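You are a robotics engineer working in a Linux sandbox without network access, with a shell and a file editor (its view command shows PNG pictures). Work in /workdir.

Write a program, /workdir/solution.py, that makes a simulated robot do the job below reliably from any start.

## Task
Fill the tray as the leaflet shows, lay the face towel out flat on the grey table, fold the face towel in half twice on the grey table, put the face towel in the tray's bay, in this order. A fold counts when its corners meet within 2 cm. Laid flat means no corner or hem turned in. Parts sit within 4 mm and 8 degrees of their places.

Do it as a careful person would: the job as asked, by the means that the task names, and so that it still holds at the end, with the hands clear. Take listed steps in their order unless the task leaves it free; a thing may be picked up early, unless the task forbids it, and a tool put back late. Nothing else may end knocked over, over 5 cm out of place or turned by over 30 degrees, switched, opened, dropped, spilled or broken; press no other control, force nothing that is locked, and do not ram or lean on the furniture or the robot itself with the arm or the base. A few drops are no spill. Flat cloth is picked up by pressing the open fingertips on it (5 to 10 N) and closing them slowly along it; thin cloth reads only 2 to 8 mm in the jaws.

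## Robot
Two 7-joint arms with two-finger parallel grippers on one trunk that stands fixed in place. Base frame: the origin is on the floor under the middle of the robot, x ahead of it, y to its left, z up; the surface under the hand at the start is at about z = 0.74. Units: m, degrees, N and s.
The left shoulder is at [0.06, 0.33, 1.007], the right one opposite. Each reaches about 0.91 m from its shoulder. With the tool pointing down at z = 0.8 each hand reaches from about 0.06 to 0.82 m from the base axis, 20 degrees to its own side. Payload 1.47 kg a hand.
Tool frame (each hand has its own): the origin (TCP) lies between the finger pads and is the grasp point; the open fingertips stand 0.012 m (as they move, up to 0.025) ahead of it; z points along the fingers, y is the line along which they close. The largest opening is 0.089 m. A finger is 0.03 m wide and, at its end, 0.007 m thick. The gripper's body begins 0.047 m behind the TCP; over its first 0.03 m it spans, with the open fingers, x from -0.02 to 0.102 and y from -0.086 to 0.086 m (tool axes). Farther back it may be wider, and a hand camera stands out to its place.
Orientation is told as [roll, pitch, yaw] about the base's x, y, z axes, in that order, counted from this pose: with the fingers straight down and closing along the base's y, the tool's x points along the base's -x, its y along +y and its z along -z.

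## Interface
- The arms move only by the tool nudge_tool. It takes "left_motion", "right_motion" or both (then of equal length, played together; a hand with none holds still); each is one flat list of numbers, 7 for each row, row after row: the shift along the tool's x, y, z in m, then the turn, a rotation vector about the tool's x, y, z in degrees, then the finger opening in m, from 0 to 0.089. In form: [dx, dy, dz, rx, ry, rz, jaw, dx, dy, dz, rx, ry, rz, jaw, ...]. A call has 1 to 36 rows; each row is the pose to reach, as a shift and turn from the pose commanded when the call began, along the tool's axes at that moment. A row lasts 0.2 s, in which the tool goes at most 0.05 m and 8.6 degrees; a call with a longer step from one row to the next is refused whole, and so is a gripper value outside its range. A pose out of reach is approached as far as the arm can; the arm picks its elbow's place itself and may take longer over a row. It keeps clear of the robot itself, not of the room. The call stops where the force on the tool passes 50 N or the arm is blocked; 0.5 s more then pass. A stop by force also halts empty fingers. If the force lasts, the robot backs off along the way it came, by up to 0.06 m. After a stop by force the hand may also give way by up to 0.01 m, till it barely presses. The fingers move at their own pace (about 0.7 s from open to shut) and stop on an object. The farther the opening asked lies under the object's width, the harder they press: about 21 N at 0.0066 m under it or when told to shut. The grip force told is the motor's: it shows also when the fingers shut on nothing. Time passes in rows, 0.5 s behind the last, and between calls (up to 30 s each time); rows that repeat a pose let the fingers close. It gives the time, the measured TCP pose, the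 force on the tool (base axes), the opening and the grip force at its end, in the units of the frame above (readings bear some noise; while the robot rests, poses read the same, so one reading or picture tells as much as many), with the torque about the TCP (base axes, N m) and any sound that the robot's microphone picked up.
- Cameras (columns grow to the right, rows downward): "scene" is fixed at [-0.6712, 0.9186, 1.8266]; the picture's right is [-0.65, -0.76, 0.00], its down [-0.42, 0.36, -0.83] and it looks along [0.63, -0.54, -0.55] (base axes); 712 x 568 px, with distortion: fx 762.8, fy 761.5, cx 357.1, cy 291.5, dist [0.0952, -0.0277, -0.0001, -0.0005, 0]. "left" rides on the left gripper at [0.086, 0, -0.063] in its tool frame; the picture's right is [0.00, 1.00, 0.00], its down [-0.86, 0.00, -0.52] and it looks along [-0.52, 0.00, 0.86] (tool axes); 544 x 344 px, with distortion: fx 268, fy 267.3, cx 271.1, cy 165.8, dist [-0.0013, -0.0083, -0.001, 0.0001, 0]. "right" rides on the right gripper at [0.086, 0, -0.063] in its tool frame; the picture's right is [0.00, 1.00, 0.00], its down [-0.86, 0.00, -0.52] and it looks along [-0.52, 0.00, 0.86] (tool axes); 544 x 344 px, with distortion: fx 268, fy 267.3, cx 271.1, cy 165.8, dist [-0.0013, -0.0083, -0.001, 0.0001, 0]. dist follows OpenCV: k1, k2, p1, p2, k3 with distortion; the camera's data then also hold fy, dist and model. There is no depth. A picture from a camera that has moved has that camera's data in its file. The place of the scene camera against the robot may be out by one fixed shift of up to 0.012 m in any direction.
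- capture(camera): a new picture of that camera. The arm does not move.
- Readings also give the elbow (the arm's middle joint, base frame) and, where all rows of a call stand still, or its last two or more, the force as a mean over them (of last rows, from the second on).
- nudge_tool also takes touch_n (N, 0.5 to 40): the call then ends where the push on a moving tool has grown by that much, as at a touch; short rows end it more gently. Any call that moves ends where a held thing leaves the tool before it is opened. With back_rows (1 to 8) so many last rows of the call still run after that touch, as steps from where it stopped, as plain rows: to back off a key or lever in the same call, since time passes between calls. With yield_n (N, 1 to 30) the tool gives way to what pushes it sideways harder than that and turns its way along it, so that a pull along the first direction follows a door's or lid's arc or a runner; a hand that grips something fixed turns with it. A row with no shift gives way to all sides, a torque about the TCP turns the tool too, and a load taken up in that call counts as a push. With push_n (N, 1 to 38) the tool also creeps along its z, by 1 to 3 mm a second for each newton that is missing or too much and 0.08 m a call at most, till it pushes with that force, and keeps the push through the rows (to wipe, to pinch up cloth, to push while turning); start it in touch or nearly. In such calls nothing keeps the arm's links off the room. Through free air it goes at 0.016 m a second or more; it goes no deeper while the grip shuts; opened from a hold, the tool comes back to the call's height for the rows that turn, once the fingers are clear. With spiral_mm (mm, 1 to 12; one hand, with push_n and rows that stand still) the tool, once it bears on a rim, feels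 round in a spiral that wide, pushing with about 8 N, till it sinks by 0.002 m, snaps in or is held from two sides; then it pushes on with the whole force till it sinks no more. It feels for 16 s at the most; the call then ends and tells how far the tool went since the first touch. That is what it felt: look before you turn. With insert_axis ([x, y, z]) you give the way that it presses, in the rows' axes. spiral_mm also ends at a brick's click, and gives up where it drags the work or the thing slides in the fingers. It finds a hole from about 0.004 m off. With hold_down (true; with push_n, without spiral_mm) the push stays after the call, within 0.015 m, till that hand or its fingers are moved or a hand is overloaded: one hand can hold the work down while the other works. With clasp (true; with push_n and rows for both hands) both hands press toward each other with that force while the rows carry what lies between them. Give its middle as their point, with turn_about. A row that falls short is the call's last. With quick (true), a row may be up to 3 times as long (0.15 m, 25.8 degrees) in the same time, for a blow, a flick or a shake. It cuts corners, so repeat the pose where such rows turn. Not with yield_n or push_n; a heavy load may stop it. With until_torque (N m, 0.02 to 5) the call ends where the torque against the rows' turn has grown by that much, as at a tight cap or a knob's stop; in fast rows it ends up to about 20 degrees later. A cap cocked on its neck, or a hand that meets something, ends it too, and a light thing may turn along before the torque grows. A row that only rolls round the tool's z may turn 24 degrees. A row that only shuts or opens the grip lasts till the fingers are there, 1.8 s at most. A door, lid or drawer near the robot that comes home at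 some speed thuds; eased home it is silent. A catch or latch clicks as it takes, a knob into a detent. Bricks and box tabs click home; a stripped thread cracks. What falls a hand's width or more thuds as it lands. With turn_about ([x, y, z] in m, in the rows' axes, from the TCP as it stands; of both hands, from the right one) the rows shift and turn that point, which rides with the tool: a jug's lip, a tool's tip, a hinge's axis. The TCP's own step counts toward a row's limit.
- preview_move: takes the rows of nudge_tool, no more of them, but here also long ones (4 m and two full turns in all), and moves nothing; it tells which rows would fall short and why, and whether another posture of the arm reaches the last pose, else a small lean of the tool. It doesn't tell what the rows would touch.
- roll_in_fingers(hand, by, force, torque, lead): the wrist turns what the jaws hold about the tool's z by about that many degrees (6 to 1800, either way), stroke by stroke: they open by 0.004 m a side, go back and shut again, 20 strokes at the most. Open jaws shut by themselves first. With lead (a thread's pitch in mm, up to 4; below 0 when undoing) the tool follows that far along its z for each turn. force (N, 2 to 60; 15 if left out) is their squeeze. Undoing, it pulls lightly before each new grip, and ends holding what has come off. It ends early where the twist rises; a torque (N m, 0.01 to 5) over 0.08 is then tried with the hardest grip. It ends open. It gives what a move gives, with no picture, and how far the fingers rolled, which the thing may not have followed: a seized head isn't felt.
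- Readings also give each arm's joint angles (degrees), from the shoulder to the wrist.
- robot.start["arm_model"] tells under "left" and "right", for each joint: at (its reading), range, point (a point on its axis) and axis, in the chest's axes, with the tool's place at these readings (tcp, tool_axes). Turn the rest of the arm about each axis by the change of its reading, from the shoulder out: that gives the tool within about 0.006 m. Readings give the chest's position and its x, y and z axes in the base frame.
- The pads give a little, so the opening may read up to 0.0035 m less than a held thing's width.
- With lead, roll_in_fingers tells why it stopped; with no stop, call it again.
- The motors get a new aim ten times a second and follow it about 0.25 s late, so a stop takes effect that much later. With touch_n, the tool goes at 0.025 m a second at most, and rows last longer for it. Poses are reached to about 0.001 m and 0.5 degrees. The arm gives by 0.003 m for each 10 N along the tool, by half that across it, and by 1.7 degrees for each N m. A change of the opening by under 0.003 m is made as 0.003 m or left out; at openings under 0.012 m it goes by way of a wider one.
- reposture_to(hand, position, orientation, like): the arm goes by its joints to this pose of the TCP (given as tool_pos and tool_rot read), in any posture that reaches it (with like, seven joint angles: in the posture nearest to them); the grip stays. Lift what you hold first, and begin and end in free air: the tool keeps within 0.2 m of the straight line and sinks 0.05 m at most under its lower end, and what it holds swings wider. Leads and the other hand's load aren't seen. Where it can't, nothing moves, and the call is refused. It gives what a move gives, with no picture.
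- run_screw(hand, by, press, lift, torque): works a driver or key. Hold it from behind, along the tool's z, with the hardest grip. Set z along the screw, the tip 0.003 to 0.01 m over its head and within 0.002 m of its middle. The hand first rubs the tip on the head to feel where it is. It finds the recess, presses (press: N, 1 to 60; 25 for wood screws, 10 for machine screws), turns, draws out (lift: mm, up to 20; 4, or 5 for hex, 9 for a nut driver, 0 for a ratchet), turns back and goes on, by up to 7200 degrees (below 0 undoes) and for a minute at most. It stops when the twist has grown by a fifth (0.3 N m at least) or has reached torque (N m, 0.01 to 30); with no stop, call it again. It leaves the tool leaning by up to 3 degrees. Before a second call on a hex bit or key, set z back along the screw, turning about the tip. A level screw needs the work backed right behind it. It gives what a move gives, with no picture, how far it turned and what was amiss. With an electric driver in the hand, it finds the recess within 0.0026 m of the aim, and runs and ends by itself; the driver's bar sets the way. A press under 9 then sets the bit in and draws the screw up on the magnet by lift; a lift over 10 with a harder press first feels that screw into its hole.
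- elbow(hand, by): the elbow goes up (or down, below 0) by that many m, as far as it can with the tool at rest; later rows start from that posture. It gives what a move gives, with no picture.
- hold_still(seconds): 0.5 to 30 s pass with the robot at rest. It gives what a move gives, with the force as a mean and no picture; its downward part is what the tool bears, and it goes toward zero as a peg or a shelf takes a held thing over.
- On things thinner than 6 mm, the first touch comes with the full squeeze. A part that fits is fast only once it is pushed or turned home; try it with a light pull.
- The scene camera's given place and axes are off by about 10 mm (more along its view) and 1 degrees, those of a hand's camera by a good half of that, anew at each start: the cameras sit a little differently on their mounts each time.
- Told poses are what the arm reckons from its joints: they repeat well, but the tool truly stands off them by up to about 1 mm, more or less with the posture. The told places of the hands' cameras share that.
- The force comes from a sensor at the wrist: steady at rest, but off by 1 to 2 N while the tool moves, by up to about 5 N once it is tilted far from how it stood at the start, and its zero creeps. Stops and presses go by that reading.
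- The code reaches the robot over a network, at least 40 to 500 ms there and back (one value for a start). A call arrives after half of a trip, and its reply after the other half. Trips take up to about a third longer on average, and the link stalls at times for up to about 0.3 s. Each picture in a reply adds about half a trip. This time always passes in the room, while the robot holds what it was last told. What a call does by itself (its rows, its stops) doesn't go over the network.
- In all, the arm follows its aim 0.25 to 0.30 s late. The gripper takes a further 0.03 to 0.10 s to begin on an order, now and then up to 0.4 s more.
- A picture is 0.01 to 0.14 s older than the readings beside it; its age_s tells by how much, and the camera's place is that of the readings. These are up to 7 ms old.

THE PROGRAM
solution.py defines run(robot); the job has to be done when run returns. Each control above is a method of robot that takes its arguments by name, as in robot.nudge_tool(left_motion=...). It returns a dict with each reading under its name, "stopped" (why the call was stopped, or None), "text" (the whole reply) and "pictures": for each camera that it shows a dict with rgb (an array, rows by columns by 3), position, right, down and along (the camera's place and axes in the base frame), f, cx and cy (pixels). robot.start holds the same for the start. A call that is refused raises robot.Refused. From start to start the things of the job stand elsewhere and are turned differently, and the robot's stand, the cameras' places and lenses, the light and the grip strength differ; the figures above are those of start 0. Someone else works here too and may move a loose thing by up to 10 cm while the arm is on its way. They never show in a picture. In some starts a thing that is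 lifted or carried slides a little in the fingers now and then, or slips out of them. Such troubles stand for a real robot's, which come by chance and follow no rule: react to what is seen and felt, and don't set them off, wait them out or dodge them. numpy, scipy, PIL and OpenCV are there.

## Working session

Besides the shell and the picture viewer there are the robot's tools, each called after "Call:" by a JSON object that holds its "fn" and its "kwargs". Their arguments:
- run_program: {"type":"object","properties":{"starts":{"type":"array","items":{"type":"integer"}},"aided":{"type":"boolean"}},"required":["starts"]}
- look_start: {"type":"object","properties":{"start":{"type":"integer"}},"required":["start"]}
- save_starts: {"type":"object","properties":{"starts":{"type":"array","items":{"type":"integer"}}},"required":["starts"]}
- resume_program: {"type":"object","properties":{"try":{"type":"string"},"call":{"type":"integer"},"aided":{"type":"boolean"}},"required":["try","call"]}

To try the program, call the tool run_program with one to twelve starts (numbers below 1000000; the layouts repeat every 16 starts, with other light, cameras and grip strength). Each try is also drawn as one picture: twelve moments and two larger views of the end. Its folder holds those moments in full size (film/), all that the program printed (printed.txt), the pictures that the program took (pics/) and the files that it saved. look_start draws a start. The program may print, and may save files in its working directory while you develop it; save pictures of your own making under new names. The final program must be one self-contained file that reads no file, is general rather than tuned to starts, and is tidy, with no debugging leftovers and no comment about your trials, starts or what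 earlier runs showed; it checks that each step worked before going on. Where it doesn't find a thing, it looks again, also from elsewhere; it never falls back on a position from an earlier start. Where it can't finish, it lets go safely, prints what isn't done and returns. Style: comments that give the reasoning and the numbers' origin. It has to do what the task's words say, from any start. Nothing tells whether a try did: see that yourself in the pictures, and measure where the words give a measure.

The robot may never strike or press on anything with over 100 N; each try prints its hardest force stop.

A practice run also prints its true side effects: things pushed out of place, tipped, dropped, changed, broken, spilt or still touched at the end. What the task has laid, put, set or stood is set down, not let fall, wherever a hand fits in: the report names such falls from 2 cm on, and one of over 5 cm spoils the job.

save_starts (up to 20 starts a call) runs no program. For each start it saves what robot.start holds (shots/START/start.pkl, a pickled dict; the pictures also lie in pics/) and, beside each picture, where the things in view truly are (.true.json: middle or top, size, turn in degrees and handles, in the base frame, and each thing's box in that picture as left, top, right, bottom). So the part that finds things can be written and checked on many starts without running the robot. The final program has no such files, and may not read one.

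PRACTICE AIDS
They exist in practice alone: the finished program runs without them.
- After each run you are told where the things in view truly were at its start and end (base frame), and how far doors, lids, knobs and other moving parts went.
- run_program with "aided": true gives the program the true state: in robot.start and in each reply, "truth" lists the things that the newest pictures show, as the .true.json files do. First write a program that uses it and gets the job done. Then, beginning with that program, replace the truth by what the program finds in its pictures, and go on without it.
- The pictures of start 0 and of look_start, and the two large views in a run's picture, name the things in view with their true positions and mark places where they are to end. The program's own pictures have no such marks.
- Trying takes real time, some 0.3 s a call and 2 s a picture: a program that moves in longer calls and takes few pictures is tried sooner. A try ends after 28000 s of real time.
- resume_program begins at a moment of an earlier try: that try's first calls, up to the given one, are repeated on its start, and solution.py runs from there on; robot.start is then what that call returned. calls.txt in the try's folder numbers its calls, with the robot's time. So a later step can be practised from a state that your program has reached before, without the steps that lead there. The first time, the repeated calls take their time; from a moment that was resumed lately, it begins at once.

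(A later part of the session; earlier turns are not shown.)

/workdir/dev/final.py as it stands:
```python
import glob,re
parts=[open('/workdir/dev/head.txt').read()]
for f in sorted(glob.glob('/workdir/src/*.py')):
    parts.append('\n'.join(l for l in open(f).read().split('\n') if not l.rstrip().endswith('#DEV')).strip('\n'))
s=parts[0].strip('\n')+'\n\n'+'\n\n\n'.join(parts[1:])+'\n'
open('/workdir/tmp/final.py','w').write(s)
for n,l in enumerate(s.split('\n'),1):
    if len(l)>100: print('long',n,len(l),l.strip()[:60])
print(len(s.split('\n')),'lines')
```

```bash
cd /workdir; cat src/80_fold.py src/90_run.py
```

```text
# ---------------------------------------------------------------------------------------
# Folding the towel and laying it in
# ---------------------------------------------------------------------------------------

class Folder(Spreader):
    """Folds the flat towel's near half over its far half, then the right half over the left,
    and draws it into the tray's bay. Quadrangles run anticlockwise from the near right corner."""

    # The way of a held edge: the share of its travel, and its height over the end. A flatter
    # arc rolls the bend along and drags the lower half; a higher one would lift that half.
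    ARC = ((0.03, 0.03), (0.12, 0.063), (0.3, 0.097), (0.5, 0.11), (0.7, 0.095), (0.85, 0.063),
           (0.94, 0.03), (1.0, 0.0))

    def __init__(self, room):
        super().__init__(room)
        self.met = {}                         # far corner of the stack: the layers' corners there
        self.across = 0.0                     # their span along the closed edge, on the table

    def arc(self, hand, end, lean=0.0):
        """The way (tip, axes) over to an end, the fingers leaning back as the cloth trails."""
        here = self.arms.pose(hand)
        yaw, back = yaw_and_swing(here.axes)[0], bearing(here.tip - end)
        return [(at_height(here.tip + f * (end - here.tip), end[2] + rise),
                 facing(yaw, lean * min(1.0, f / 0.7), back)) for f, rise in self.ARC]

    def open_one_side(self, hands, toward, jaw):
        """Opens the jaws while the hands shift so that only the finger on that side moves."""
        rows = {}
        for hand in hands:
            here, width = self.arms.pose(hand), self.arms.width(hand)
            across = here.axes[:, 1] * np.sign(here.axes[:, 1] @ toward)
            rows[hand] = [Pose(here.tip + across * (j - width) / 2, here.axes, j)
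                          for j in np.r_[np.linspace(width, jaw, 6)[1:], jaw]]
            self.arms.shut[hand] = False
        self.arms.play(rows)

    def withdraw(self, hands, shifts):
        poses = {hand: self.arms.pose(hand) for hand in hands}
        self.arms.go({hand: [reaching(hand, p.tip + shift, p.axes, p.jaw) for shift in shifts]
                      for hand, p in poses.items()}, step=0.013)

    def first_nips(self, flat):
        """The near corners, far enough along the hem for the whole 30 mm wide finger. Over
        20 mm in from the hem, the jaws would pinch up a ridge, and the fold would come out long."""
        ahead = unit(flat[1] + flat[2] - flat[0] - flat[3])
        jaw = np.clip(flat[:, 0].min() - self.room.edge + 0.001, 0.03, 0.042)   # less near the edge
        return {hand: Nip(corner + ahead * 0.015 + np.cross(UP, ahead) * side * 0.02, ahead,
                          bearing(ahead) - 90 * side, jaw, 6.0)
                for hand, corner, side in (("left", flat[3], -1), ("right", flat[0], 1))}

    def second_nip(self, half):
        """The middle of the right edge, deep enough for both layers."""
        leftward = unit(half[2] - half[1])
        point = half[1] + unit(half[0] - half[1]) * 0.05 + leftward * 0.036
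        return Nip(point + UP * LAYER, leftward, bearing(leftward) + 90, 0.056, 10.0)

    def suits(self, flat):
        """Whether the hands have reach and room for both folds where the towel lies."""
        nips = self.first_nips(flat)
        ahead = nips["left"].inward
        for hand, nip in nips.items():
            end = reaching(hand, nip.point + ahead * (SIDE - 0.025), facing(nip.yaw), 0.04)
            if not (self.can_take(hand, nip) and self.room_for(end, 0.0) > 0.003):
                log('  does not suit', hand, self.can_take(hand, nip), rnd(flat))  #DEV
                return False
        log('  suits?', rnd(bearing(ahead), 1), self.can_take("left", self.second_nip(flat - LEFTWARD * 0.01)), [rnd(self.poised(h, n).axes[2, 0], 2) for h, n in nips.items()])  #DEV
        return (abs(bearing(ahead)) < 12
                and self.can_take("left", self.second_nip(flat - LEFTWARD * 0.01)))

    def first(self, flat):
        """Two hands bring the near corners over the far ones."""
        nips = self.first_nips(flat)
        if not self.take(nips):
            return False
        # The held hem falls 10 to 20 mm beyond the fingers. It is set 5 mm to the left, because
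        # the second fold pushes it out again: as the inner layer, it has the shorter way round.
        ahead, ways = nips["left"].inward, {}
        leftward = np.cross(UP, ahead)
        for hand, near, far, short in (("left", flat[3], flat[2], 0.012),
                                       ("right", flat[0], flat[1], 0.022)):
            aside = (self.arms.pose(hand).tip - near) @ leftward + 0.005
            end = far - ahead * short + leftward * aside
            ways[hand] = self.arc(hand, at_height(end, TABLE + 0.015))
        if not self.carry(ways, 0.016):
            return False
        layers('  end1', 1)  #DEV
        rec(stage='end1', tips=[self.arms.pose(h).tip for h in HANDS])  #DEV
        self.open_one_side(HANDS, ahead, 0.04)
        self.withdraw(HANDS, (UP * 0.02, UP * 0.1))
        self.place = flat.mean(0) + ahead * SIDE / 4
        return True

    def second(self, half):
        """The left hand brings the right edge over the left one; the right hand can't reach."""
        nip = self.second_nip(half)
        if not self.take({"left": nip}):
            return False
        # The held edge falls beyond the fingers: its outer layer by 21 mm, its inner by 30.
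        leftward = nip.inward
        end = nip.point + leftward * ((np.mean(self.met[2], 0) - nip.point) @ leftward - 0.026)
        end = at_height(end, TABLE + 0.024)
        if not self.carry({"left": self.arc("left", end, 50.0)}, 0.016):
            return False
        layers('  end2')  #DEV
        rec(stage='end2', tips=[self.arms.pose('left').tip], ends=end)  #DEV
        self.open_one_side(["left"], -leftward, 0.035)
        # Leaned for reach, the 30 mm wide finger has a corner on the stack and would drag it.
        rise = UP * 0.015 * abs(self.arms.pose("left").axes[2, 0])
        self.withdraw(["left"], (rise, rise + leftward * 0.035 + UP * 0.003,
                                 leftward * 0.06 + UP * 0.1))
        self.place = half.mean(0) + leftward * SIDE / 4
        return True

    def stow(self, quarter):
        """Draws the towel by its closed edge over the tray's low wall. Hanging, its layers
        would slide on each other, and so they would in the sharp bend under upright fingers."""
        ahead = unit(quarter[1] - quarter[0])
        self.across = np.ptp(self.met[2] @ ahead)
        self.room.refind_tray("left")
        tray, inward = self.room.tray, np.cross(UP, ahead)
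        point = at_height(quarter[:2].mean(0) + inward * 0.042, TABLE + 3.5 * LAYER)
        yaw = bearing(inward) + 90
        if not self.take({"left": Nip(point, inward, yaw, 0.064, 12.0)}):
            return False
        layers('  pinched')  #DEV
        u, v, _ = tray.local(self.arms.pose("left").tip)
        lane, wall, end = BAY_U - 0.005, TRAY_HALF[1], -0.046
        # Off the table; into line with the bay; over the wall; down, and upright again.
        way = (((u, v - 0.01, 0.03), yaw, 18),
               ((lane + 0.02, v - 0.07, 0.035), yaw - 20, 36),
               ((lane - 0.005, wall + 0.085, 0.05), tray.yaw + 175, 36),
               ((lane, wall - 0.04, 0.05), tray.yaw + 180, 36),
               ((lane, wall - 0.09, 0.04), tray.yaw + 180, 36),
               ((lane, end, 0.03), tray.yaw + 180, 36),
               ((lane, end + 0.01, 0.024), tray.yaw + 180, 0))
        if not self.carry({"left": [(tray.world(p), facing(yaw, lean, yaw + 90))
                                    for p, yaw, lean in way]}, 0.012):
            return False
        self.open_one_side(["left"], heading(tray.yaw - 90), 0.055)
        self.withdraw(["left"], (UP * 0.02, UP * 0.1))
        self.place = tray.world([BAY_U, 0.0, 0.0])
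        return True

    def inspect(self, layers, floor):
        """The corners of the towel folded into that many layers, and by how much its own
        corners miss each other: the span of all that are known at one corner of the stack."""
        cloth = self.look(0.26 if layers == 2 else 0.22)
        corners, stray = cloth.quadrangle()
        devcloth(cloth); rec(stage=(1 if layers == 2 else 3 if floor else 2), quad=corners, stray=stray); devlayers(layers, floor)  #DEV
        log('  VERDICT', 'sides', corners is not None and rnd(sides_of(corners) * 1e3, 0), 'stray %.0f' % (stray * 1e3))  #DEV
        # The bends and the layers' thickness add to the halved sides.
        sides = np.tile([SIDE / 2, SIDE * 2 / layers], 2) + layers * 0.002
        if stray > 0.015 or np.abs(sides_of(corners) - sides).max() > 0.017:
            return corners, SIDE
        out_of_bay = np.abs(self.room.tray.local(corners)[:, :2] - [BAY_U, 0]) - BAY_HALF
        if floor and out_of_bay.max() > 0.003:
            log('  OUT OF THE BAY', rnd(self.room.tray.local(corners)))  #DEV
            return corners, SIDE
        misses = []
        for k in (1, 2) if layers == 2 else (2,):
            outward = np.array([unit(corners[k] - corners[k + way]) for way in (1, -1)])
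            corner = at_height(corners[k], TABLE + floor + (layers - 0.4) * LAYER)
            view = self.room.view("left", corner - 0.015 * outward.sum(0) - 0.01 * AHEAD, 0.18)
            top, stack = layer_ends(view, corner, outward)
            if floor:
                # The drag leaves the corners' span across it as it was, but may roll the bend.
                # The top and bottom layers are one sheet, 11 mm of which lie in that bend: what
                # the top one has gained, the bottom one, hidden under it, has lost.
                gained = max((top - corners[1]) @ outward[1] - (SIDE - 0.011) / 2, 0.0)
                self.met[k] = [stack - outward[0] * self.across, top - outward[1] * 2 * gained]
            self.met[k] += [top, stack]
            misses.append(span(np.ptp(self.met[k] @ outward.T, axis=0)))
            devcorner(view, corner, outward, self.met[k], layers, floor, k, misses[-1])  #DEV
        return corners, max(misses)

    def run(self):
        # Each step with the layers that it leaves, their height over the table, and the miss
        # allowed. The span reads some 4 mm too large, which leaves room for the later steps.
        steps = ((self.first, "after the first fold", 2, 0.0, 0.016),
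                 (self.second, "after the second fold", 4, 0.0, 0.019),
                 (self.stow, "in the bay", 4, TRAY_FLOOR, 0.022))
        for attempt in range(8):
            corners, self.met = self.flatten(self.suits), {1: [], 2: []}
            name_corners(corners); log('CYCLE'); rec(stage=0, quad=corners)  #DEV
            for step, where, layers, floor, allowed in steps:
                if not step(corners):
                    log('FAIL', step.__name__)  #DEV
                    self.give_up()
                    break
                corners, miss = self.inspect(layers, floor)
                if miss > allowed + 0.001 * min(attempt, 2):
                    print(f"The towel lies untidily {where}, and is laid out afresh.")
                    log('REJECT', step.__name__, rnd(miss))  #DEV
                    break
            else:
                return
        raise Unfinished("the towel could not be folded and laid in with its corners together")


# ---------------------------------------------------------------------------------------
# The job
# ---------------------------------------------------------------------------------------

UNFILLED, UNSTOWED = "the tray is not filled", "the towel does not lie folded in its bay"


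def run(robot):
    """The steps in their order. If one fails, or a part has left its place by the end, the work
    is taken up again from the first step that does not hold."""
    room, stowed = Room(Arms(robot)), False
    DEV['truth'] = robot.start.get('truth')  #DEV
    for _ in range(4):
        try:
            undone = [UNFILLED] if stowed else [UNFILLED, UNSTOWED]
            if room.edge is None:
                room.survey()
            else:
                room.leave()
            Filler(room).run()
            if not stowed:
                undone = [UNSTOWED]
                Folder(room).run()
                undone, stowed = [UNFILLED], True
                Filler(room).run()            # the work on the towel may have unseated a part
            report = "The tray is filled and the folded towel lies in its bay."
            break
        except (Unfinished, robot.Refused, ValueError) as reason:   # a fit may have no solution
            report = f"Not done: {' and '.join(undone)} ({reason})."
        log('UNFINISHED', report)  #DEV
    try:
        room.leave()
    except (Unfinished, robot.Refused) as reason:
        print(f"The hands could not be parked ({reason}).")
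    print(report)
```

```bash
cd /workdir; python3 dev/final.py && python3 tmp/lint.py tmp/final.py; cp tmp/final.py solution.py; cp tmp/final.py dev/final_070.py; rm -rf dev/src_070; cp -r src dev/src_070; python3 -c "import solution"; grep -n "DEV\|log(" solution.py | head; sed -n 1,60p solution.py
```

```text
1938 lines
unused globals []
attrs never read set()
blank runs [] False
242:        cast = np.log(few[:, ::2] / few[:, 1:2]) - [0.02, -0.06]
248:        red, blue = (np.log(smooth[..., k] / smooth[..., 1]) for k in (0, 2))
594:        step = np.abs(np.log(light[4:] / light[:-4])) + np.abs(strength[4:] - strength[:-4])
752:    light = view.at(view.masked(np.log(view.light)), grid)
799:            light = np.log(view.rgb.sum(2))
"""Fills the guest tray as the leaflet shows, lays the face towel flat, folds it in half twice
and lays it in the tray's bay.

Everything is found with the two hand cameras, which are first calibrated on the tray. Each step
is checked in a new picture and done again if it does not hold.
"""

from collections import namedtuple
from functools import cached_property

import cv2
import numpy as np
from scipy import ndimage
from scipy.optimize import least_squares
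from scipy.spatial.transform import Rotation

# ---------------------------------------------------------------------------------------
# Geometry. Metres and degrees in the robot's base frame unless said otherwise.
# ---------------------------------------------------------------------------------------

TABLE = 0.74                                  # height of the table top, from the job's data
UP = np.array([0.0, 0.0, 1.0])
HANDS = ("left", "right")
OTHER = {"left": "right", "right": "left"}
SHOULDER = {"left": np.array([0.06, 0.33, 1.007]), "right": np.array([0.06, -0.33, 1.007])}
FINGERS_DOWN = np.diag([-1.0, 1.0, -1.0])     # the tool's axes at roll = pitch = yaw = 0
OPEN = 0.089
CAMERA_AT = np.array([0.086, 0.0, -0.063])    # a hand's camera in its tool frame
CAMERA_PITCH = 31.3                           # its view against the fingers: asin(0.52)

# A hand's pose, told by the point midway between the fingertips: they touch things first.
Pose = namedtuple("Pose", "tip axes jaw")


class Unfinished(Exception):
    """A step cannot be done; the text says why."""


def best_of(options):
    """The option whose first entry, its score, is the highest."""
    return max(options, key=lambda option: option[0])


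def unit(v):
    return np.asarray(v, float) / max(np.linalg.norm(v), 1e-12)


def level(v):
    """The horizontal part of a vector."""
    return np.array([v[0], v[1], 0.0])


def at_height(p, z):
    return np.array([p[0], p[1], z])


def span(v):
    """Horizontal length."""
    return float(np.hypot(v[0], v[1]))
```

Call:
{"fn": "run_program", "kwargs": {"starts": [1671,1672,1673,1674,1675,1676,1677,1678,1679,1680,1681,1682]}}

```text
start 1671: the program ran to its end; ended at 943 s after 440 calls; force stops 0; side effects: none; picture: runs/070_start1671/film.png
truly, at the start (base frame, m): small soap dish middle [0.424, -0.503, 0.751], turned -169.0 degrees; bath foam bottle middle [0.48, -0.323, 0.782], turned -130.0 degrees; lip balm stick middle [0.423, -0.39, 0.771], turned -169.0 degrees; body oil bottle middle [0.723, -0.313, 0.776], turned -108.0 degrees; foot soak jar middle [0.69, -0.395, 0.766], turned 2.0 degrees; round guest soap middle [0.596, -0.454, 0.751], turned 25.0 degrees; face towel middle [0.612, 0.215, 0.758], its own corners [[0.515, 0.24, 0.743], [0.516, 0.151, 0.743], [0.772, 0.201, 0.743], [0.575, 0.316, 0.748]], 38% lying open; grey table top [0.72, 0.058, 0.74], turned 90.0 degrees; tray's bay top [0.511, -0.167, 0.746], turned 90.0 degrees; guest tray middle [0.545, -0.167, 0.751], turned -90.0 degrees
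truly, at the end (base frame, m): small soap dish middle [0.653, -0.084, 0.757], turned -120.0 degrees; bath foam bottle middle [0.654, -0.137, 0.788], turned -53.0 degrees; lip balm stick middle [0.654, -0.178, 0.777], turned -146.0 degrees; body oil bottle middle [0.654, -0.214, 0.782], turned -18.0 degrees; foot soak jar middle [0.654, -0.259, 0.772], turned 21.0 degrees; round guest soap middle [0.652, -0.085, 0.771], turned 61.0 degrees; face towel middle [0.505, -0.164, 0.759], its own corners [[0.583, -0.106, 0.772], [0.58, -0.099, 0.749], [0.579, -0.098, 0.755], [0.583, -0.098, 0.765]], 26% lying open; grey table top [0.72, 0.058, 0.74], turned 90.0 degrees; tray's bay top [0.511, -0.167, 0.746], turned 90.0 degrees
A hold on the towel has missed or slipped.
The towel lies untidily after the first fold, and is laid out afresh.
A hold on the towel has missed or slipped.
A hold on the towel has missed or slipped.
The tray is filled and the folded towel lies in its bay.

start 1672: the program ran to its end; ended at 747 s after 337 calls; force stops 0; side effects: none; picture: runs/070_start1672/film.png
truly, at the start (base frame, m): small soap dish middle [0.508, -0.367, 0.751], turned -76.0 degrees; bath foam bottle middle [0.632, -0.387, 0.782], turned 155.0 degrees; lip balm stick middle [0.434, -0.393, 0.771], turned -50.0 degrees; body oil bottle middle [0.822, -0.356, 0.776], turned 105.0 degrees; foot soak jar middle [0.596, -0.321, 0.766], turned 97.0 degrees; round guest soap middle [0.453, -0.487, 0.751], turned -165.0 degrees; face towel middle [0.535, 0.157, 0.762], its own corners [[0.508, 0.201, 0.743], [0.434, 0.127, 0.743], [0.673, 0.077, 0.743], [0.527, 0.235, 0.779]], 33% lying open; grey table top [0.72, 0.059, 0.74], turned 90.0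 degrees; tray's bay top [0.511, -0.166, 0.746], turned 90.0 degrees; guest tray middle [0.545, -0.166, 0.751], turned -90.0 degrees
truly, at the end (base frame, m): small soap dish middle [0.652, -0.082, 0.757], turned -59.0 degrees; bath foam bottle middle [0.652, -0.137, 0.788], turned -121.0 degrees; lip balm stick middle [0.653, -0.176, 0.777], turned -26.0 degrees; body oil bottle middle [0.653, -0.213, 0.782], turned -162.0 degrees; foot soak jar middle [0.653, -0.258, 0.772], turned -177.0 degrees; round guest soap middle [0.652, -0.082, 0.771], turned -121.0 degrees; face towel middle [0.509, -0.162, 0.759], its own corners [[0.583, -0.092, 0.763], [0.58, -0.095, 0.756], [0.58, -0.095, 0.75], [0.584, -0.102, 0.772]], 26% lying open; grey table top [0.72, 0.059, 0.74], turned 90.0 degrees; tray's bay top [0.51, -0.166, 0.746], turned 90.0 degrees
The towel lies untidily after the second fold, and is laid out afresh.
A hold on the towel has missed or slipped.
The tray is filled and the folded towel lies in its bay.

start 1673: the program ran to its end; ended at 524 s after 254 calls; force stops 0; side effects: none; picture: runs/070_start1673/film.png
truly, at the start (base frame, m): small soap dish middle [0.433, -0.368, 0.751], turned -77.0 degrees; bath foam bottle middle [0.602, -0.513, 0.782], turned -50.0 degrees; lip balm stick middle [0.594, -0.439, 0.771], turned -164.0 degrees; body oil bottle middle [0.72, -0.326, 0.776], turned -107.0 degrees; foot soak jar middle [0.854, -0.282, 0.766], turned 84.0 degrees; round guest soap middle [0.81, -0.409, 0.751], turned -161.0 degrees; face towel middle [0.631, 0.222, 0.758], its own corners [[0.612, 0.272, 0.743], [0.517, 0.215, 0.743], [0.751, 0.135, 0.753], [0.672, 0.331, 0.747]], 38% lying open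; grey table top [0.72, 0.059, 0.74], turned 90.0 degrees; tray's bay top [0.511, -0.166, 0.746], turned 90.0 degrees; guest tray middle [0.545, -0.166, 0.751], turned -90.0 degrees
truly, at the end (base frame, m): small soap dish middle [0.654, -0.082, 0.757], turned -52.0 degrees; bath foam bottle middle [0.654, -0.136, 0.788], turned 47.0 degrees; lip balm stick middle [0.654, -0.175, 0.777], turned -138.0 degrees; body oil bottle middle [0.653, -0.212, 0.782], turned -17.0 degrees; foot soak jar middle [0.654, -0.258, 0.772], turned 87.0 degrees; round guest soap middle [0.653, -0.083, 0.771], turned -131.0 degrees; face towel middle [0.503, -0.163, 0.759], its own corners [[0.566, -0.085, 0.763], [0.57, -0.09, 0.757], [0.577, -0.096, 0.749], [0.569, -0.09, 0.771]], 26% lying open; grey table top [0.72, 0.059, 0.74], turned 90.0 degrees; tray's bay top [0.512, -0.166, 0.746], turned 90.0 degrees
Looking for the soap dish.
The tray is filled and the folded towel lies in its bay.

start 1674: the program ran to its end; ended at 389 s after 199 calls; force stops 0; side effects: none; picture: runs/070_start1674/film.png
truly, at the start (base frame, m): small soap dish middle [0.359, -0.419, 0.751], turned 118.0 degrees; bath foam bottle middle [0.69, -0.374, 0.782], turned -109.0 degrees; lip balm stick middle [0.522, -0.485, 0.771], turned -151.0 degrees; body oil bottle middle [0.319, -0.318, 0.776], turned 76.0 degrees; foot soak jar middle [0.669, -0.308, 0.766], turned 68.0 degrees; round guest soap middle [0.61, -0.394, 0.751], turned 16.0 degrees; face towel middle [0.495, 0.142, 0.759], its own corners [[0.488, 0.19, 0.743], [0.385, 0.145, 0.743], [0.615, 0.031, 0.743], [0.543, 0.236, 0.744]], 40% lying open; grey table top [0.62, 0.059, 0.74], turned 90.0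 degrees; tray's bay top [0.411, -0.167, 0.746], turned 90.0 degrees; guest tray middle [0.445, -0.166, 0.751], turned -90.0 degrees
truly, at the end (base frame, m): small soap dish middle [0.553, -0.083, 0.757], turned 161.0 degrees; bath foam bottle middle [0.553, -0.136, 0.788], turned -24.0 degrees; lip balm stick middle [0.554, -0.175, 0.777], turned -115.0 degrees; body oil bottle middle [0.553, -0.212, 0.782], turned 167.0 degrees; foot soak jar middle [0.554, -0.258, 0.772], turned 94.0 degrees; round guest soap middle [0.553, -0.083, 0.771], turned 59.0 degrees; face towel middle [0.4, -0.16, 0.759], its own corners [[0.476, -0.093, 0.749], [0.472, -0.093, 0.757], [0.461, -0.083, 0.76], [0.471, -0.091, 0.767]], 27% lying open; grey table top [0.62, 0.059, 0.74], turned 90.0 degrees; tray's bay top [0.411, -0.166, 0.746], turned 90.0 degrees; guest tray middle [0.445, -0.166, 0.751], turned -90.0 degrees
The tray is filled and the folded towel lies in its bay.

start 1675: the program ran to its end; ended at 581 s after 267 calls; force stops 0; side effects: none; picture: runs/070_start1675/film.png
truly, at the start (base frame, m): small soap dish middle [0.299, -0.304, 0.751], turned -4.0 degrees; bath foam bottle middle [0.335, -0.394, 0.782], turned 143.0 degrees; lip balm stick middle [0.627, -0.083, 0.771], turned 178.0 degrees; body oil bottle middle [0.41, -0.317, 0.776], turned 57.0 degrees; foot soak jar middle [0.539, -0.342, 0.766], turned 103.0 degrees; round guest soap middle [0.478, -0.281, 0.751], turned 174.0 degrees; face towel middle [0.488, 0.254, 0.761], its own corners [[0.442, 0.29, 0.743], [0.394, 0.183, 0.743], [0.649, 0.246, 0.743], [0.472, 0.362, 0.745]], 34% lying open; grey table top [0.62, 0.109, 0.74], turned 90.0 degrees; tray's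 bay top [0.411, -0.117, 0.746], turned 90.0 degrees; guest tray middle [0.445, -0.116, 0.751], turned -90.0 degrees; leaflet middle [0.813, 0.098, 0.873], turned -101.0 degrees
truly, at the end (base frame, m): small soap dish middle [0.554, -0.033, 0.757], turned -9.0 degrees; bath foam bottle middle [0.553, -0.086, 0.788], turned -108.0 degrees; lip balm stick middle [0.554, -0.126, 0.777], turned 167.0 degrees; body oil bottle middle [0.554, -0.163, 0.782], turned 144.0 degrees; foot soak jar middle [0.554, -0.209, 0.772], turned 100.0 degrees; round guest soap middle [0.554, -0.034, 0.771], turned 138.0 degrees; face towel middle [0.403, -0.111, 0.759], its own corners [[0.478, -0.043, 0.749], [0.477, -0.043, 0.758], [0.466, -0.033, 0.76], [0.468, -0.04, 0.769]], 26% lying open; grey table top [0.62, 0.109, 0.74], turned 90.0 degrees; tray's bay top [0.411, -0.116, 0.746], turned 90.0 degrees
The bath foam has slipped out of the fingers.
Looking for the bath foam.
The tray is filled and the folded towel lies in its bay.

start 1676: the program ran to its end; ended at 437 s after 202 calls; force stops 0; side effects: none; picture: runs/070_start1676/film.png
truly, at the start (base frame, m): small soap dish middle [0.449, -0.489, 0.751], turned -14.0 degrees; bath foam bottle middle [0.477, -0.58, 0.782], turned 180.0 degrees; lip balm stick middle [0.389, -0.558, 0.771], turned 37.0 degrees; body oil bottle middle [0.37, -0.476, 0.776], turned 45.0 degrees; foot soak jar middle [0.682, -0.385, 0.766], turned -78.0 degrees; round guest soap middle [0.62, -0.423, 0.751], turned 89.0 degrees; face towel middle [0.507, 0.048, 0.759], its own corners [[0.474, 0.109, 0.743], [0.386, 0.036, 0.743], [0.632, -0.03, 0.743], [0.571, 0.157, 0.745]], 38% lying open; grey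 table top [0.62, -0.041, 0.74], turned 90.0 degrees; tray's bay top [0.411, -0.267, 0.746], turned 90.0 degrees; guest tray middle [0.445, -0.266, 0.751], turned -90.0 degrees; leaflet middle [0.788, -0.074, 0.873], turned -81.0 degrees
truly, at the end (base frame, m): small soap dish middle [0.554, -0.184, 0.757], turned 24.0 degrees; bath foam bottle middle [0.554, -0.238, 0.788], turned -69.0 degrees; lip balm stick middle [0.553, -0.276, 0.777], turned 78.0 degrees; body oil bottle middle [0.554, -0.313, 0.782], turned -21.0 degrees; foot soak jar middle [0.554, -0.359, 0.772], turned -76.0 degrees; round guest soap middle [0.553, -0.186, 0.771], turned 115.0 degrees; face towel middle [0.406, -0.26, 0.759], its own corners [[0.476, -0.191, 0.754], [0.475, -0.193, 0.749], [0.479, -0.195, 0.767], [0.476, -0.181, 0.759]], 27% lying open; grey table top [0.62, -0.041, 0.74], turned 90.0 degrees; tray's bay top [0.411, -0.267, 0.746], turned 90.0 degrees; guest tray middle [0.445, -0.267, 0.751], turned -90.0 degrees
The tray is filled and the folded towel lies in its bay.

start 1677: the program ran to its end; ended at 482 s after 232 calls; force stops 0; side effects: none; picture: runs/070_start1677/film.png
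truly, at the start (base frame, m): small soap dish middle [0.404, -0.351, 0.751], turned -65.0 degrees; bath foam bottle middle [0.774, -0.23, 0.782], turned -13.0 degrees; lip balm stick middle [0.596, -0.341, 0.771], turned -50.0 degrees; body oil bottle middle [0.779, -0.375, 0.776], turned 121.0 degrees; foot soak jar middle [0.426, -0.503, 0.766], turned 139.0 degrees; round guest soap middle [0.57, -0.437, 0.751], turned 33.0 degrees; face towel middle [0.575, 0.2, 0.758], its own corners [[0.561, 0.255, 0.743], [0.461, 0.224, 0.743], [0.676, 0.1, 0.744], [0.677, 0.279, 0.745]], 35% lying open; grey table top [0.67, 0.059, 0.74], turned 90.0 degrees; tray's bay top [0.461, -0.166, 0.746], turned 90.0 degrees; guest tray middle [0.495, -0.166, 0.751], turned -90.0 degrees; leaflet middle [0.864, 0.033, 0.873], turned -77.0 degrees
truly, at the end (base frame, m): small soap dish middle [0.603, -0.082, 0.757], turned -37.0 degrees; bath foam bottle middle [0.602, -0.135, 0.788], turned 70.0 degrees; lip balm stick middle [0.604, -0.174, 0.777], turned -32.0 degrees; body oil bottle middle [0.604, -0.211, 0.782], turned -143.0 degrees; foot soak jar middle [0.603, -0.258, 0.772], turned 172.0 degrees; round guest soap middle [0.604, -0.084, 0.771], turned 70.0 degrees; face towel middle [0.455, -0.161, 0.759], its own corners [[0.535, -0.105, 0.776], [0.529, -0.098, 0.75], [0.524, -0.094, 0.755], [0.529, -0.093, 0.761]], 27% lying open; grey table top [0.67, 0.059, 0.74], turned 90.0 degrees; tray's bay top [0.461, -0.165, 0.746], turned 90.0 degrees
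The tray is filled and the folded towel lies in its bay.

start 1678: the program ran to its end; ended at 737 s after 348 calls; force stops 0; side effects: none; picture: runs/070_start1678/film.png
truly, at the start (base frame, m): small soap dish middle [0.513, -0.412, 0.751], turned 6.0 degrees; bath foam bottle middle [0.419, -0.378, 0.782], turned -71.0 degrees; lip balm stick middle [0.78, -0.339, 0.771], turned -55.0 degrees; body oil bottle middle [0.438, -0.324, 0.776], turned 159.0 degrees; foot soak jar middle [0.412, -0.434, 0.766], turned -180.0 degrees; round guest soap middle [0.663, -0.281, 0.751], turned 115.0 degrees; face towel middle [0.491, 0.204, 0.76], its own corners [[0.464, 0.231, 0.743], [0.383, 0.168, 0.743], [0.622, 0.105, 0.743], [0.488, 0.297, 0.754]], 42% lying open; grey table top [0.62, 0.059, 0.74], turned 90.0 degrees; tray's bay top [0.411, -0.167, 0.746], turned 90.0 degrees; guest tray middle [0.445, -0.166, 0.751], turned -90.0 degrees; leaflet middle [0.75, 0.045, 0.873], turned -92.0 degrees
truly, at the end (base frame, m): small soap dish middle [0.552, -0.081, 0.757], turned 43.0 degrees; bath foam bottle middle [0.553, -0.135, 0.788], turned -161.0 degrees; lip balm stick middle [0.553, -0.174, 0.777], turned -37.0 degrees; body oil bottle middle [0.553, -0.211, 0.782], turned -139.0 degrees; foot soak jar middle [0.554, -0.257, 0.772], turned -131.0 degrees; round guest soap middle [0.552, -0.081, 0.771], turned 162.0 degrees; face towel middle [0.406, -0.162, 0.759], its own corners [[0.475, -0.092, 0.755], [0.478, -0.093, 0.761], [0.482, -0.1, 0.773], [0.48, -0.094, 0.751]], 27% lying open; grey table top [0.62, 0.059, 0.74], turned 90.0 degrees; tray's bay top [0.411, -0.166, 0.746], turned 90.0 degrees; guest tray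 middle [0.445, -0.165, 0.751], turned -90.0 degrees
Looking for the soap.
The foot soak jar has slipped out of the fingers.
Looking for the foot soak jar.
The bath foam has slipped out of the fingers.
Looking for the bath foam.
The bath foam does not stand upright, and is being set up again.
Looking for the bath foam.
The bath foam does not stand upright, and is being set up again.
Looking for the bath foam.
The towel lies untidily after the second fold, and is laid out afresh.
The tray is filled and the folded towel lies in its bay.

start 1679: the program ran to its end; ended at 774 s after 367 calls; force stops 0; side effects: none; picture: runs/070_start1679/film.png
truly, at the start (base frame, m): small soap dish middle [0.478, -0.232, 0.751], turned -169.0 degrees; bath foam bottle middle [0.737, -0.329, 0.782], turned 107.0 degrees; lip balm stick middle [0.7, -0.274, 0.771], turned -161.0 degrees; body oil bottle middle [0.734, -0.127, 0.776], turned 38.0 degrees; foot soak jar middle [0.697, -0.428, 0.766], turned -167.0 degrees; round guest soap middle [0.54, -0.308, 0.751], turned -91.0 degrees; face towel middle [0.601, 0.304, 0.758], its own corners [[0.56, 0.377, 0.743], [0.485, 0.288, 0.743], [0.735, 0.198, 0.743], [0.623, 0.429, 0.744]], 42% lying open; grey table top [0.72, 0.159, 0.74], turned 90.0 degrees; tray's bay top [0.511, -0.066, 0.746], turned 90.0 degrees; guest tray middle [0.545, -0.066, 0.751], turned -90.0 degrees
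truly, at the end (base frame, m): small soap dish middle [0.652, 0.019, 0.757], turned 159.0 degrees; bath foam bottle middle [0.652, -0.035, 0.788], turned -176.0 degrees; lip balm stick middle [0.652, -0.074, 0.777], turned -143.0 degrees; body oil bottle middle [0.653, -0.111, 0.782], turned 113.0 degrees; foot soak jar middle [0.654, -0.156, 0.772], turned -142.0 degrees; round guest soap middle [0.651, 0.019, 0.771], turned -63.0 degrees; face towel middle [0.508, -0.061, 0.759], its own corners [[0.579, 0.008, 0.756], [0.582, 0.011, 0.761], [0.581, -0.001, 0.775], [0.58, 0.006, 0.751]], 26% lying open; grey table top [0.72, 0.159, 0.74], turned 90.0 degrees; tray's bay top [0.511, -0.066, 0.746], turned 90.0 degrees
The towel lies untidily after the second fold, and is laid out afresh.
The tray is filled and the folded towel lies in its bay.

start 1680: the program ran to its end; ended at 746 s after 329 calls; force stops 0; side effects: none; picture: runs/070_start1680/film.png
truly, at the start (base frame, m): small soap dish middle [0.271, -0.368, 0.751], turned 2.0 degrees; bath foam bottle middle [0.435, -0.279, 0.782], turned 3.0 degrees; lip balm stick middle [0.355, -0.342, 0.771], turned -43.0 degrees; body oil bottle middle [0.233, -0.275, 0.776], turned 54.0 degrees; foot soak jar middle [0.532, -0.431, 0.766], turned -95.0 degrees; round guest soap middle [0.541, -0.295, 0.751], turned -22.0 degrees; face towel middle [0.396, 0.225, 0.757], its own corners [[0.352, 0.264, 0.743], [0.299, 0.169, 0.743], [0.554, 0.208, 0.743], [0.37, 0.334, 0.751]], 40% lying open; grey table top [0.57, 0.109, 0.74], turned 90.0 degrees; tray's bay top [0.361, -0.117, 0.746], turned 90.0 degrees; leaflet middle [0.727, 0.175, 0.873], turned -86.0 degrees; guest tray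 middle [0.395, -0.117, 0.751], turned -90.0 degrees
truly, at the end (base frame, m): small soap dish middle [0.502, -0.033, 0.757], turned 46.0 degrees; bath foam bottle middle [0.502, -0.087, 0.788], turned 74.0 degrees; lip balm stick middle [0.501, -0.126, 0.777], turned -12.0 degrees; body oil bottle middle [0.501, -0.165, 0.782], turned -54.0 degrees; foot soak jar middle [0.501, -0.208, 0.772], turned -57.0 degrees; round guest soap middle [0.5, -0.034, 0.771], turned 8.0 degrees; face towel middle [0.355, -0.108, 0.759], its own corners [[0.433, -0.047, 0.749], [0.429, -0.045, 0.758], [0.422, -0.036, 0.76], [0.425, -0.044, 0.766]], 26% lying open; tray's bay top [0.36, -0.115, 0.746], turned 89.0 degrees
The foot soak jar has slipped out of the fingers.
Looking for the foot soak jar.
The towel lies untidily in the bay, and is laid out afresh.
The tray is filled and the folded towel lies in its bay.

start 1681: the program ran to its end; ended at 525 s after 252 calls; force stops 0; side effects: none; picture: runs/070_start1681/film.png
truly, at the start (base frame, m): small soap dish middle [0.73, -0.233, 0.751], turned 152.0 degrees; bath foam bottle middle [0.642, -0.333, 0.782], turned -134.0 degrees; lip balm stick middle [0.431, -0.398, 0.771], turned -15.0 degrees; body oil bottle middle [0.346, -0.281, 0.776], turned -133.0 degrees; foot soak jar middle [0.454, -0.317, 0.766], turned -40.0 degrees; round guest soap middle [0.371, -0.397, 0.751], turned 55.0 degrees; face towel middle [0.505, 0.151, 0.761], its own corners [[0.489, 0.205, 0.743], [0.401, 0.146, 0.743], [0.629, 0.029, 0.753], [0.518, 0.242, 0.783]], 31% lying open; grey table top [0.62, 0.109, 0.74], turned 90.0 degrees; tray's bay top [0.411, -0.117, 0.746], turned 90.0 degrees;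 guest tray middle [0.445, -0.116, 0.751], turned -90.0 degrees; leaflet middle [0.806, 0.139, 0.873], turned -97.0 degrees
truly, at the end (base frame, m): small soap dish middle [0.562, -0.039, 0.757], turned 172.0 degrees; bath foam bottle middle [0.561, -0.093, 0.788], turned -59.0 degrees; lip balm stick middle [0.559, -0.132, 0.777], turned 16.0 degrees; body oil bottle middle [0.556, -0.167, 0.782], turned -55.0 degrees; foot soak jar middle [0.556, -0.212, 0.772], turned -29.0 degrees; round guest soap middle [0.56, -0.041, 0.771], turned 96.0 degrees; face towel middle [0.411, -0.112, 0.759], its own corners [[0.482, -0.047, 0.749], [0.48, -0.045, 0.77], [0.479, -0.035, 0.761], [0.484, -0.045, 0.756]], 26% lying open; grey table top [0.62, 0.109, 0.74], turned 90.0 degrees; tray's bay top [0.417, -0.117, 0.746], turned 88.0 degrees
The tray is filled and the folded towel lies in its bay.

start 1682: the program ran to its end; ended at 408 s after 196 calls; force stops 0; side effects: none; picture: runs/070_start1682/film.png
truly, at the start (base frame, m): small soap dish middle [0.514, -0.401, 0.751], turned 129.0 degrees; bath foam bottle middle [0.452, -0.537, 0.782], turned -12.0 degrees; lip balm stick middle [0.512, -0.47, 0.771], turned 152.0 degrees; body oil bottle middle [0.387, -0.453, 0.776], turned 102.0 degrees; foot soak jar middle [0.742, -0.279, 0.766], turned -107.0 degrees; round guest soap middle [0.381, -0.379, 0.751], turned -74.0 degrees; face towel middle [0.498, 0.092, 0.761], its own corners [[0.476, 0.124, 0.743], [0.392, 0.055, 0.743], [0.601, -0.023, 0.743], [0.494, 0.173, 0.786]], 35% lying open; grey table top [0.67, 0.009, 0.74], turned 90.0 degrees; tray's bay top [0.461, -0.216, 0.746], turned 90.0 degrees; guest tray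 middle [0.495, -0.216, 0.751], turned -90.0 degrees; leaflet middle [0.803, 0.013, 0.873], turned -96.0 degrees
truly, at the end (base frame, m): small soap dish middle [0.603, -0.133, 0.757], turned -172.0 degrees; bath foam bottle middle [0.604, -0.187, 0.788], turned 101.0 degrees; lip balm stick middle [0.604, -0.226, 0.777], turned -180.0 degrees; body oil bottle middle [0.604, -0.264, 0.782], turned -150.0 degrees; foot soak jar middle [0.604, -0.309, 0.772], turned -109.0 degrees; round guest soap middle [0.602, -0.133, 0.771], turned 14.0 degrees; face towel middle [0.458, -0.211, 0.759], its own corners [[0.526, -0.14, 0.755], [0.527, -0.141, 0.749], [0.527, -0.147, 0.767], [0.529, -0.136, 0.76]], 26% lying open; grey table top [0.67, 0.009, 0.74], turned 90.0 degrees; tray's bay top [0.461, -0.216, 0.746], turned 90.0 degrees; guest tray middle [0.495, -0.216, 0.751], turned -90.0 degrees
The tray is filled and the folded towel lies in its bay.
```

```bash
cd /workdir; cat > tmp/judge.py <<'EOF'
import numpy as np, itertools, sys
# start: (bay x, bay y, bay turn), parts (dish, foam, balm, oil, jar, soap), corners
def judge(D):
    off=dict(dish=.083,foam=.029,balm=-.010,oil=-.047,jar=-.092,soap=.083)
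    for s,(bay,parts,c) in D.items():
        c=np.array(c); a=np.radians(bay[2]-90); R=np.array([[np.cos(a),-np.sin(a)],[np.sin(a),np.cos(a)]])
        h=max(np.linalg.norm((p-q)[:2]) for p,q in itertools.combinations(c,2))
        d3=max(np.linalg.norm(p-q) for p,q in itertools.combinations(c,2))
        e=[np.linalg.norm(np.array(p)-(np.array(bay[:2])+R@[.1083+.034,o])) for p,o in zip(parts,off.values())]
        print(s,'corners level %.0f mm (3d %.0f)'%(h*1e3,d3*1e3),'parts mm',np.round(np.array(e)*1e3,1))
EOF
cat > tmp/j070.py <<'EOF'
from judge import judge
judge({
1671:((.511,-.167,90),[(.653,-.084),(.654,-.137),(.654,-.178),(.654,-.214),(.654,-.259),(.652,-.085)],[[0.583,-0.106,0.772],[0.58,-0.099,0.749],[0.579,-0.098,0.755],[0.583,-0.098,0.765]]),
1672:((.510,-.166,90),[(.652,-.082),(.652,-.137),(.653,-.176),(.653,-.213),(.653,-.258),(.652,-.082)],[[0.583,-0.092,0.763],[0.58,-0.095,0.756],[0.58,-0.095,0.75],[0.584,-0.102,0.772]]),
1673:((.512,-.166,90),[(.654,-.082),(.654,-.136),(.654,-.175),(.653,-.212),(.654,-.258),(.653,-.083)],[[0.566,-0.085,0.763],[0.57,-0.09,0.757],[0.577,-0.096,0.749],[0.569,-0.09,0.771]]),
1674:((.411,-.166,90),[(.553,-.083),(.553,-.136),(.554,-.175),(.553,-.212),(.554,-.258),(.553,-.083)],[[0.476,-0.093,0.749],[0.472,-0.093,0.757],[0.461,-0.083,0.76],[0.471,-0.091,0.767]]),
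1675:((.411,-.116,90),[(.554,-.033),(.553,-.086),(.554,-.126),(.554,-.163),(.554,-.209),(.554,-.034)],[[0.478,-0.043,0.749],[0.477,-0.043,0.758],[0.466,-0.033,0.76],[0.468,-0.04,0.769]]),
1676:((.411,-.267,90),[(.554,-.184),(.554,-.238),(.553,-.276),(.554,-.313),(.554,-.359),(.553,-.186)],[[0.476,-0.191,0.754],[0.475,-0.193,0.749],[0.479,-0.195,0.767],[0.476,-0.181,0.759]]),
1677:((.461,-.165,90),[(.603,-.082),(.602,-.135),(.604,-.174),(.604,-.211),(.603,-.258),(.604,-.084)],[[0.535,-0.105,0.776],[0.529,-0.098,0.75],[0.524,-0.094,0.755],[0.529,-0.093,0.761]]),
1678:((.411,-.166,90),[(.552,-.081),(.553,-.135),(.553,-.174),(.553,-.211),(.554,-.257),(.552,-.081)],[[0.475,-0.092,0.755],[0.478,-0.093,0.761],[0.482,-0.1,0.773],[0.48,-0.094,0.751]]),
1679:((.511,-.066,90),[(.652,.019),(.652,-.035),(.652,-.074),(.653,-.111),(.654,-.156),(.651,.019)],[[0.579,0.008,0.756],[0.582,0.011,0.761],[0.581,-0.001,0.775],[0.58,0.006,0.751]]),
1680:((.360,-.115,89),[(.502,-.033),(.502,-.087),(.501,-.126),(.501,-.165),(.501,-.208),(.5,-.034)],[[0.433,-0.047,0.749],[0.429,-0.045,0.758],[0.422,-0.036,0.76],[0.425,-0.044,0.766]]),
1681:((.417,-.117,88),[(.562,-.039),(.561,-.093),(.559,-.132),(.556,-.167),(.556,-.212),(.56,-.041)],[[0.482,-0.047,0.749],[0.48,-0.045,0.77],[0.479,-0.035,0.761],[0.484,-0.045,0.756]]),
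1682:((.461,-.216,90),[(.603,-.133),(.604,-.187),(.604,-.226),(.604,-.264),(.604,-.309),(.602,-.133)],[[0.526,-0.14,0.755],[0.527,-0.141,0.749],[0.527,-0.147,0.767],[0.529,-0.136,0.76]]),
})
EOF
cd tmp; python3 j070.py
```

```text
1671 corners level 9 mm (3d 24) parts mm [0.3 1.2 1.2 0.7 0.7 1.6]
1672 corners level 10 mm (3d 23) parts mm [1.  0.3 0.7 0.7 0.7 1. ]
1673 corners level 16 mm (3d 24) parts mm [1.  1.  1.  1.6 0.3 1.3]
1674 corners level 18 mm (3d 21) parts mm [0.3 1.  1.2 1.  0.7 0.3]
1675 corners level 16 mm (3d 23) parts mm [0.7 1.  0.7 0.7 1.2 1.2]
1676 corners level 14 mm (3d 19) parts mm [0.7 0.7 1.  1.2 0.7 2. ]
1677 corners level 16 mm (3d 28) parts mm [0.3 1.6 1.2 1.2 1.  2.1]
1678 corners level 11 mm (3d 23) parts mm [2.4 2.  2.  2.  1.2 2.4]
1679 corners level 12 mm (3d 25) parts mm [2.4 2.4 2.4 2.  2.1 3. ]
1680 corners level 16 mm (3d 19) parts mm [2.3 1.7 1.8 0.7 1.5 3.8]
1681 corners level 12 mm (3d 21) parts mm [0.1 0.8 0.1 2.5 1.9 2.9]
1682 corners level 11 mm (3d 19) parts mm [0.3 0.7 0.7 1.2 1.2 1.3]
```

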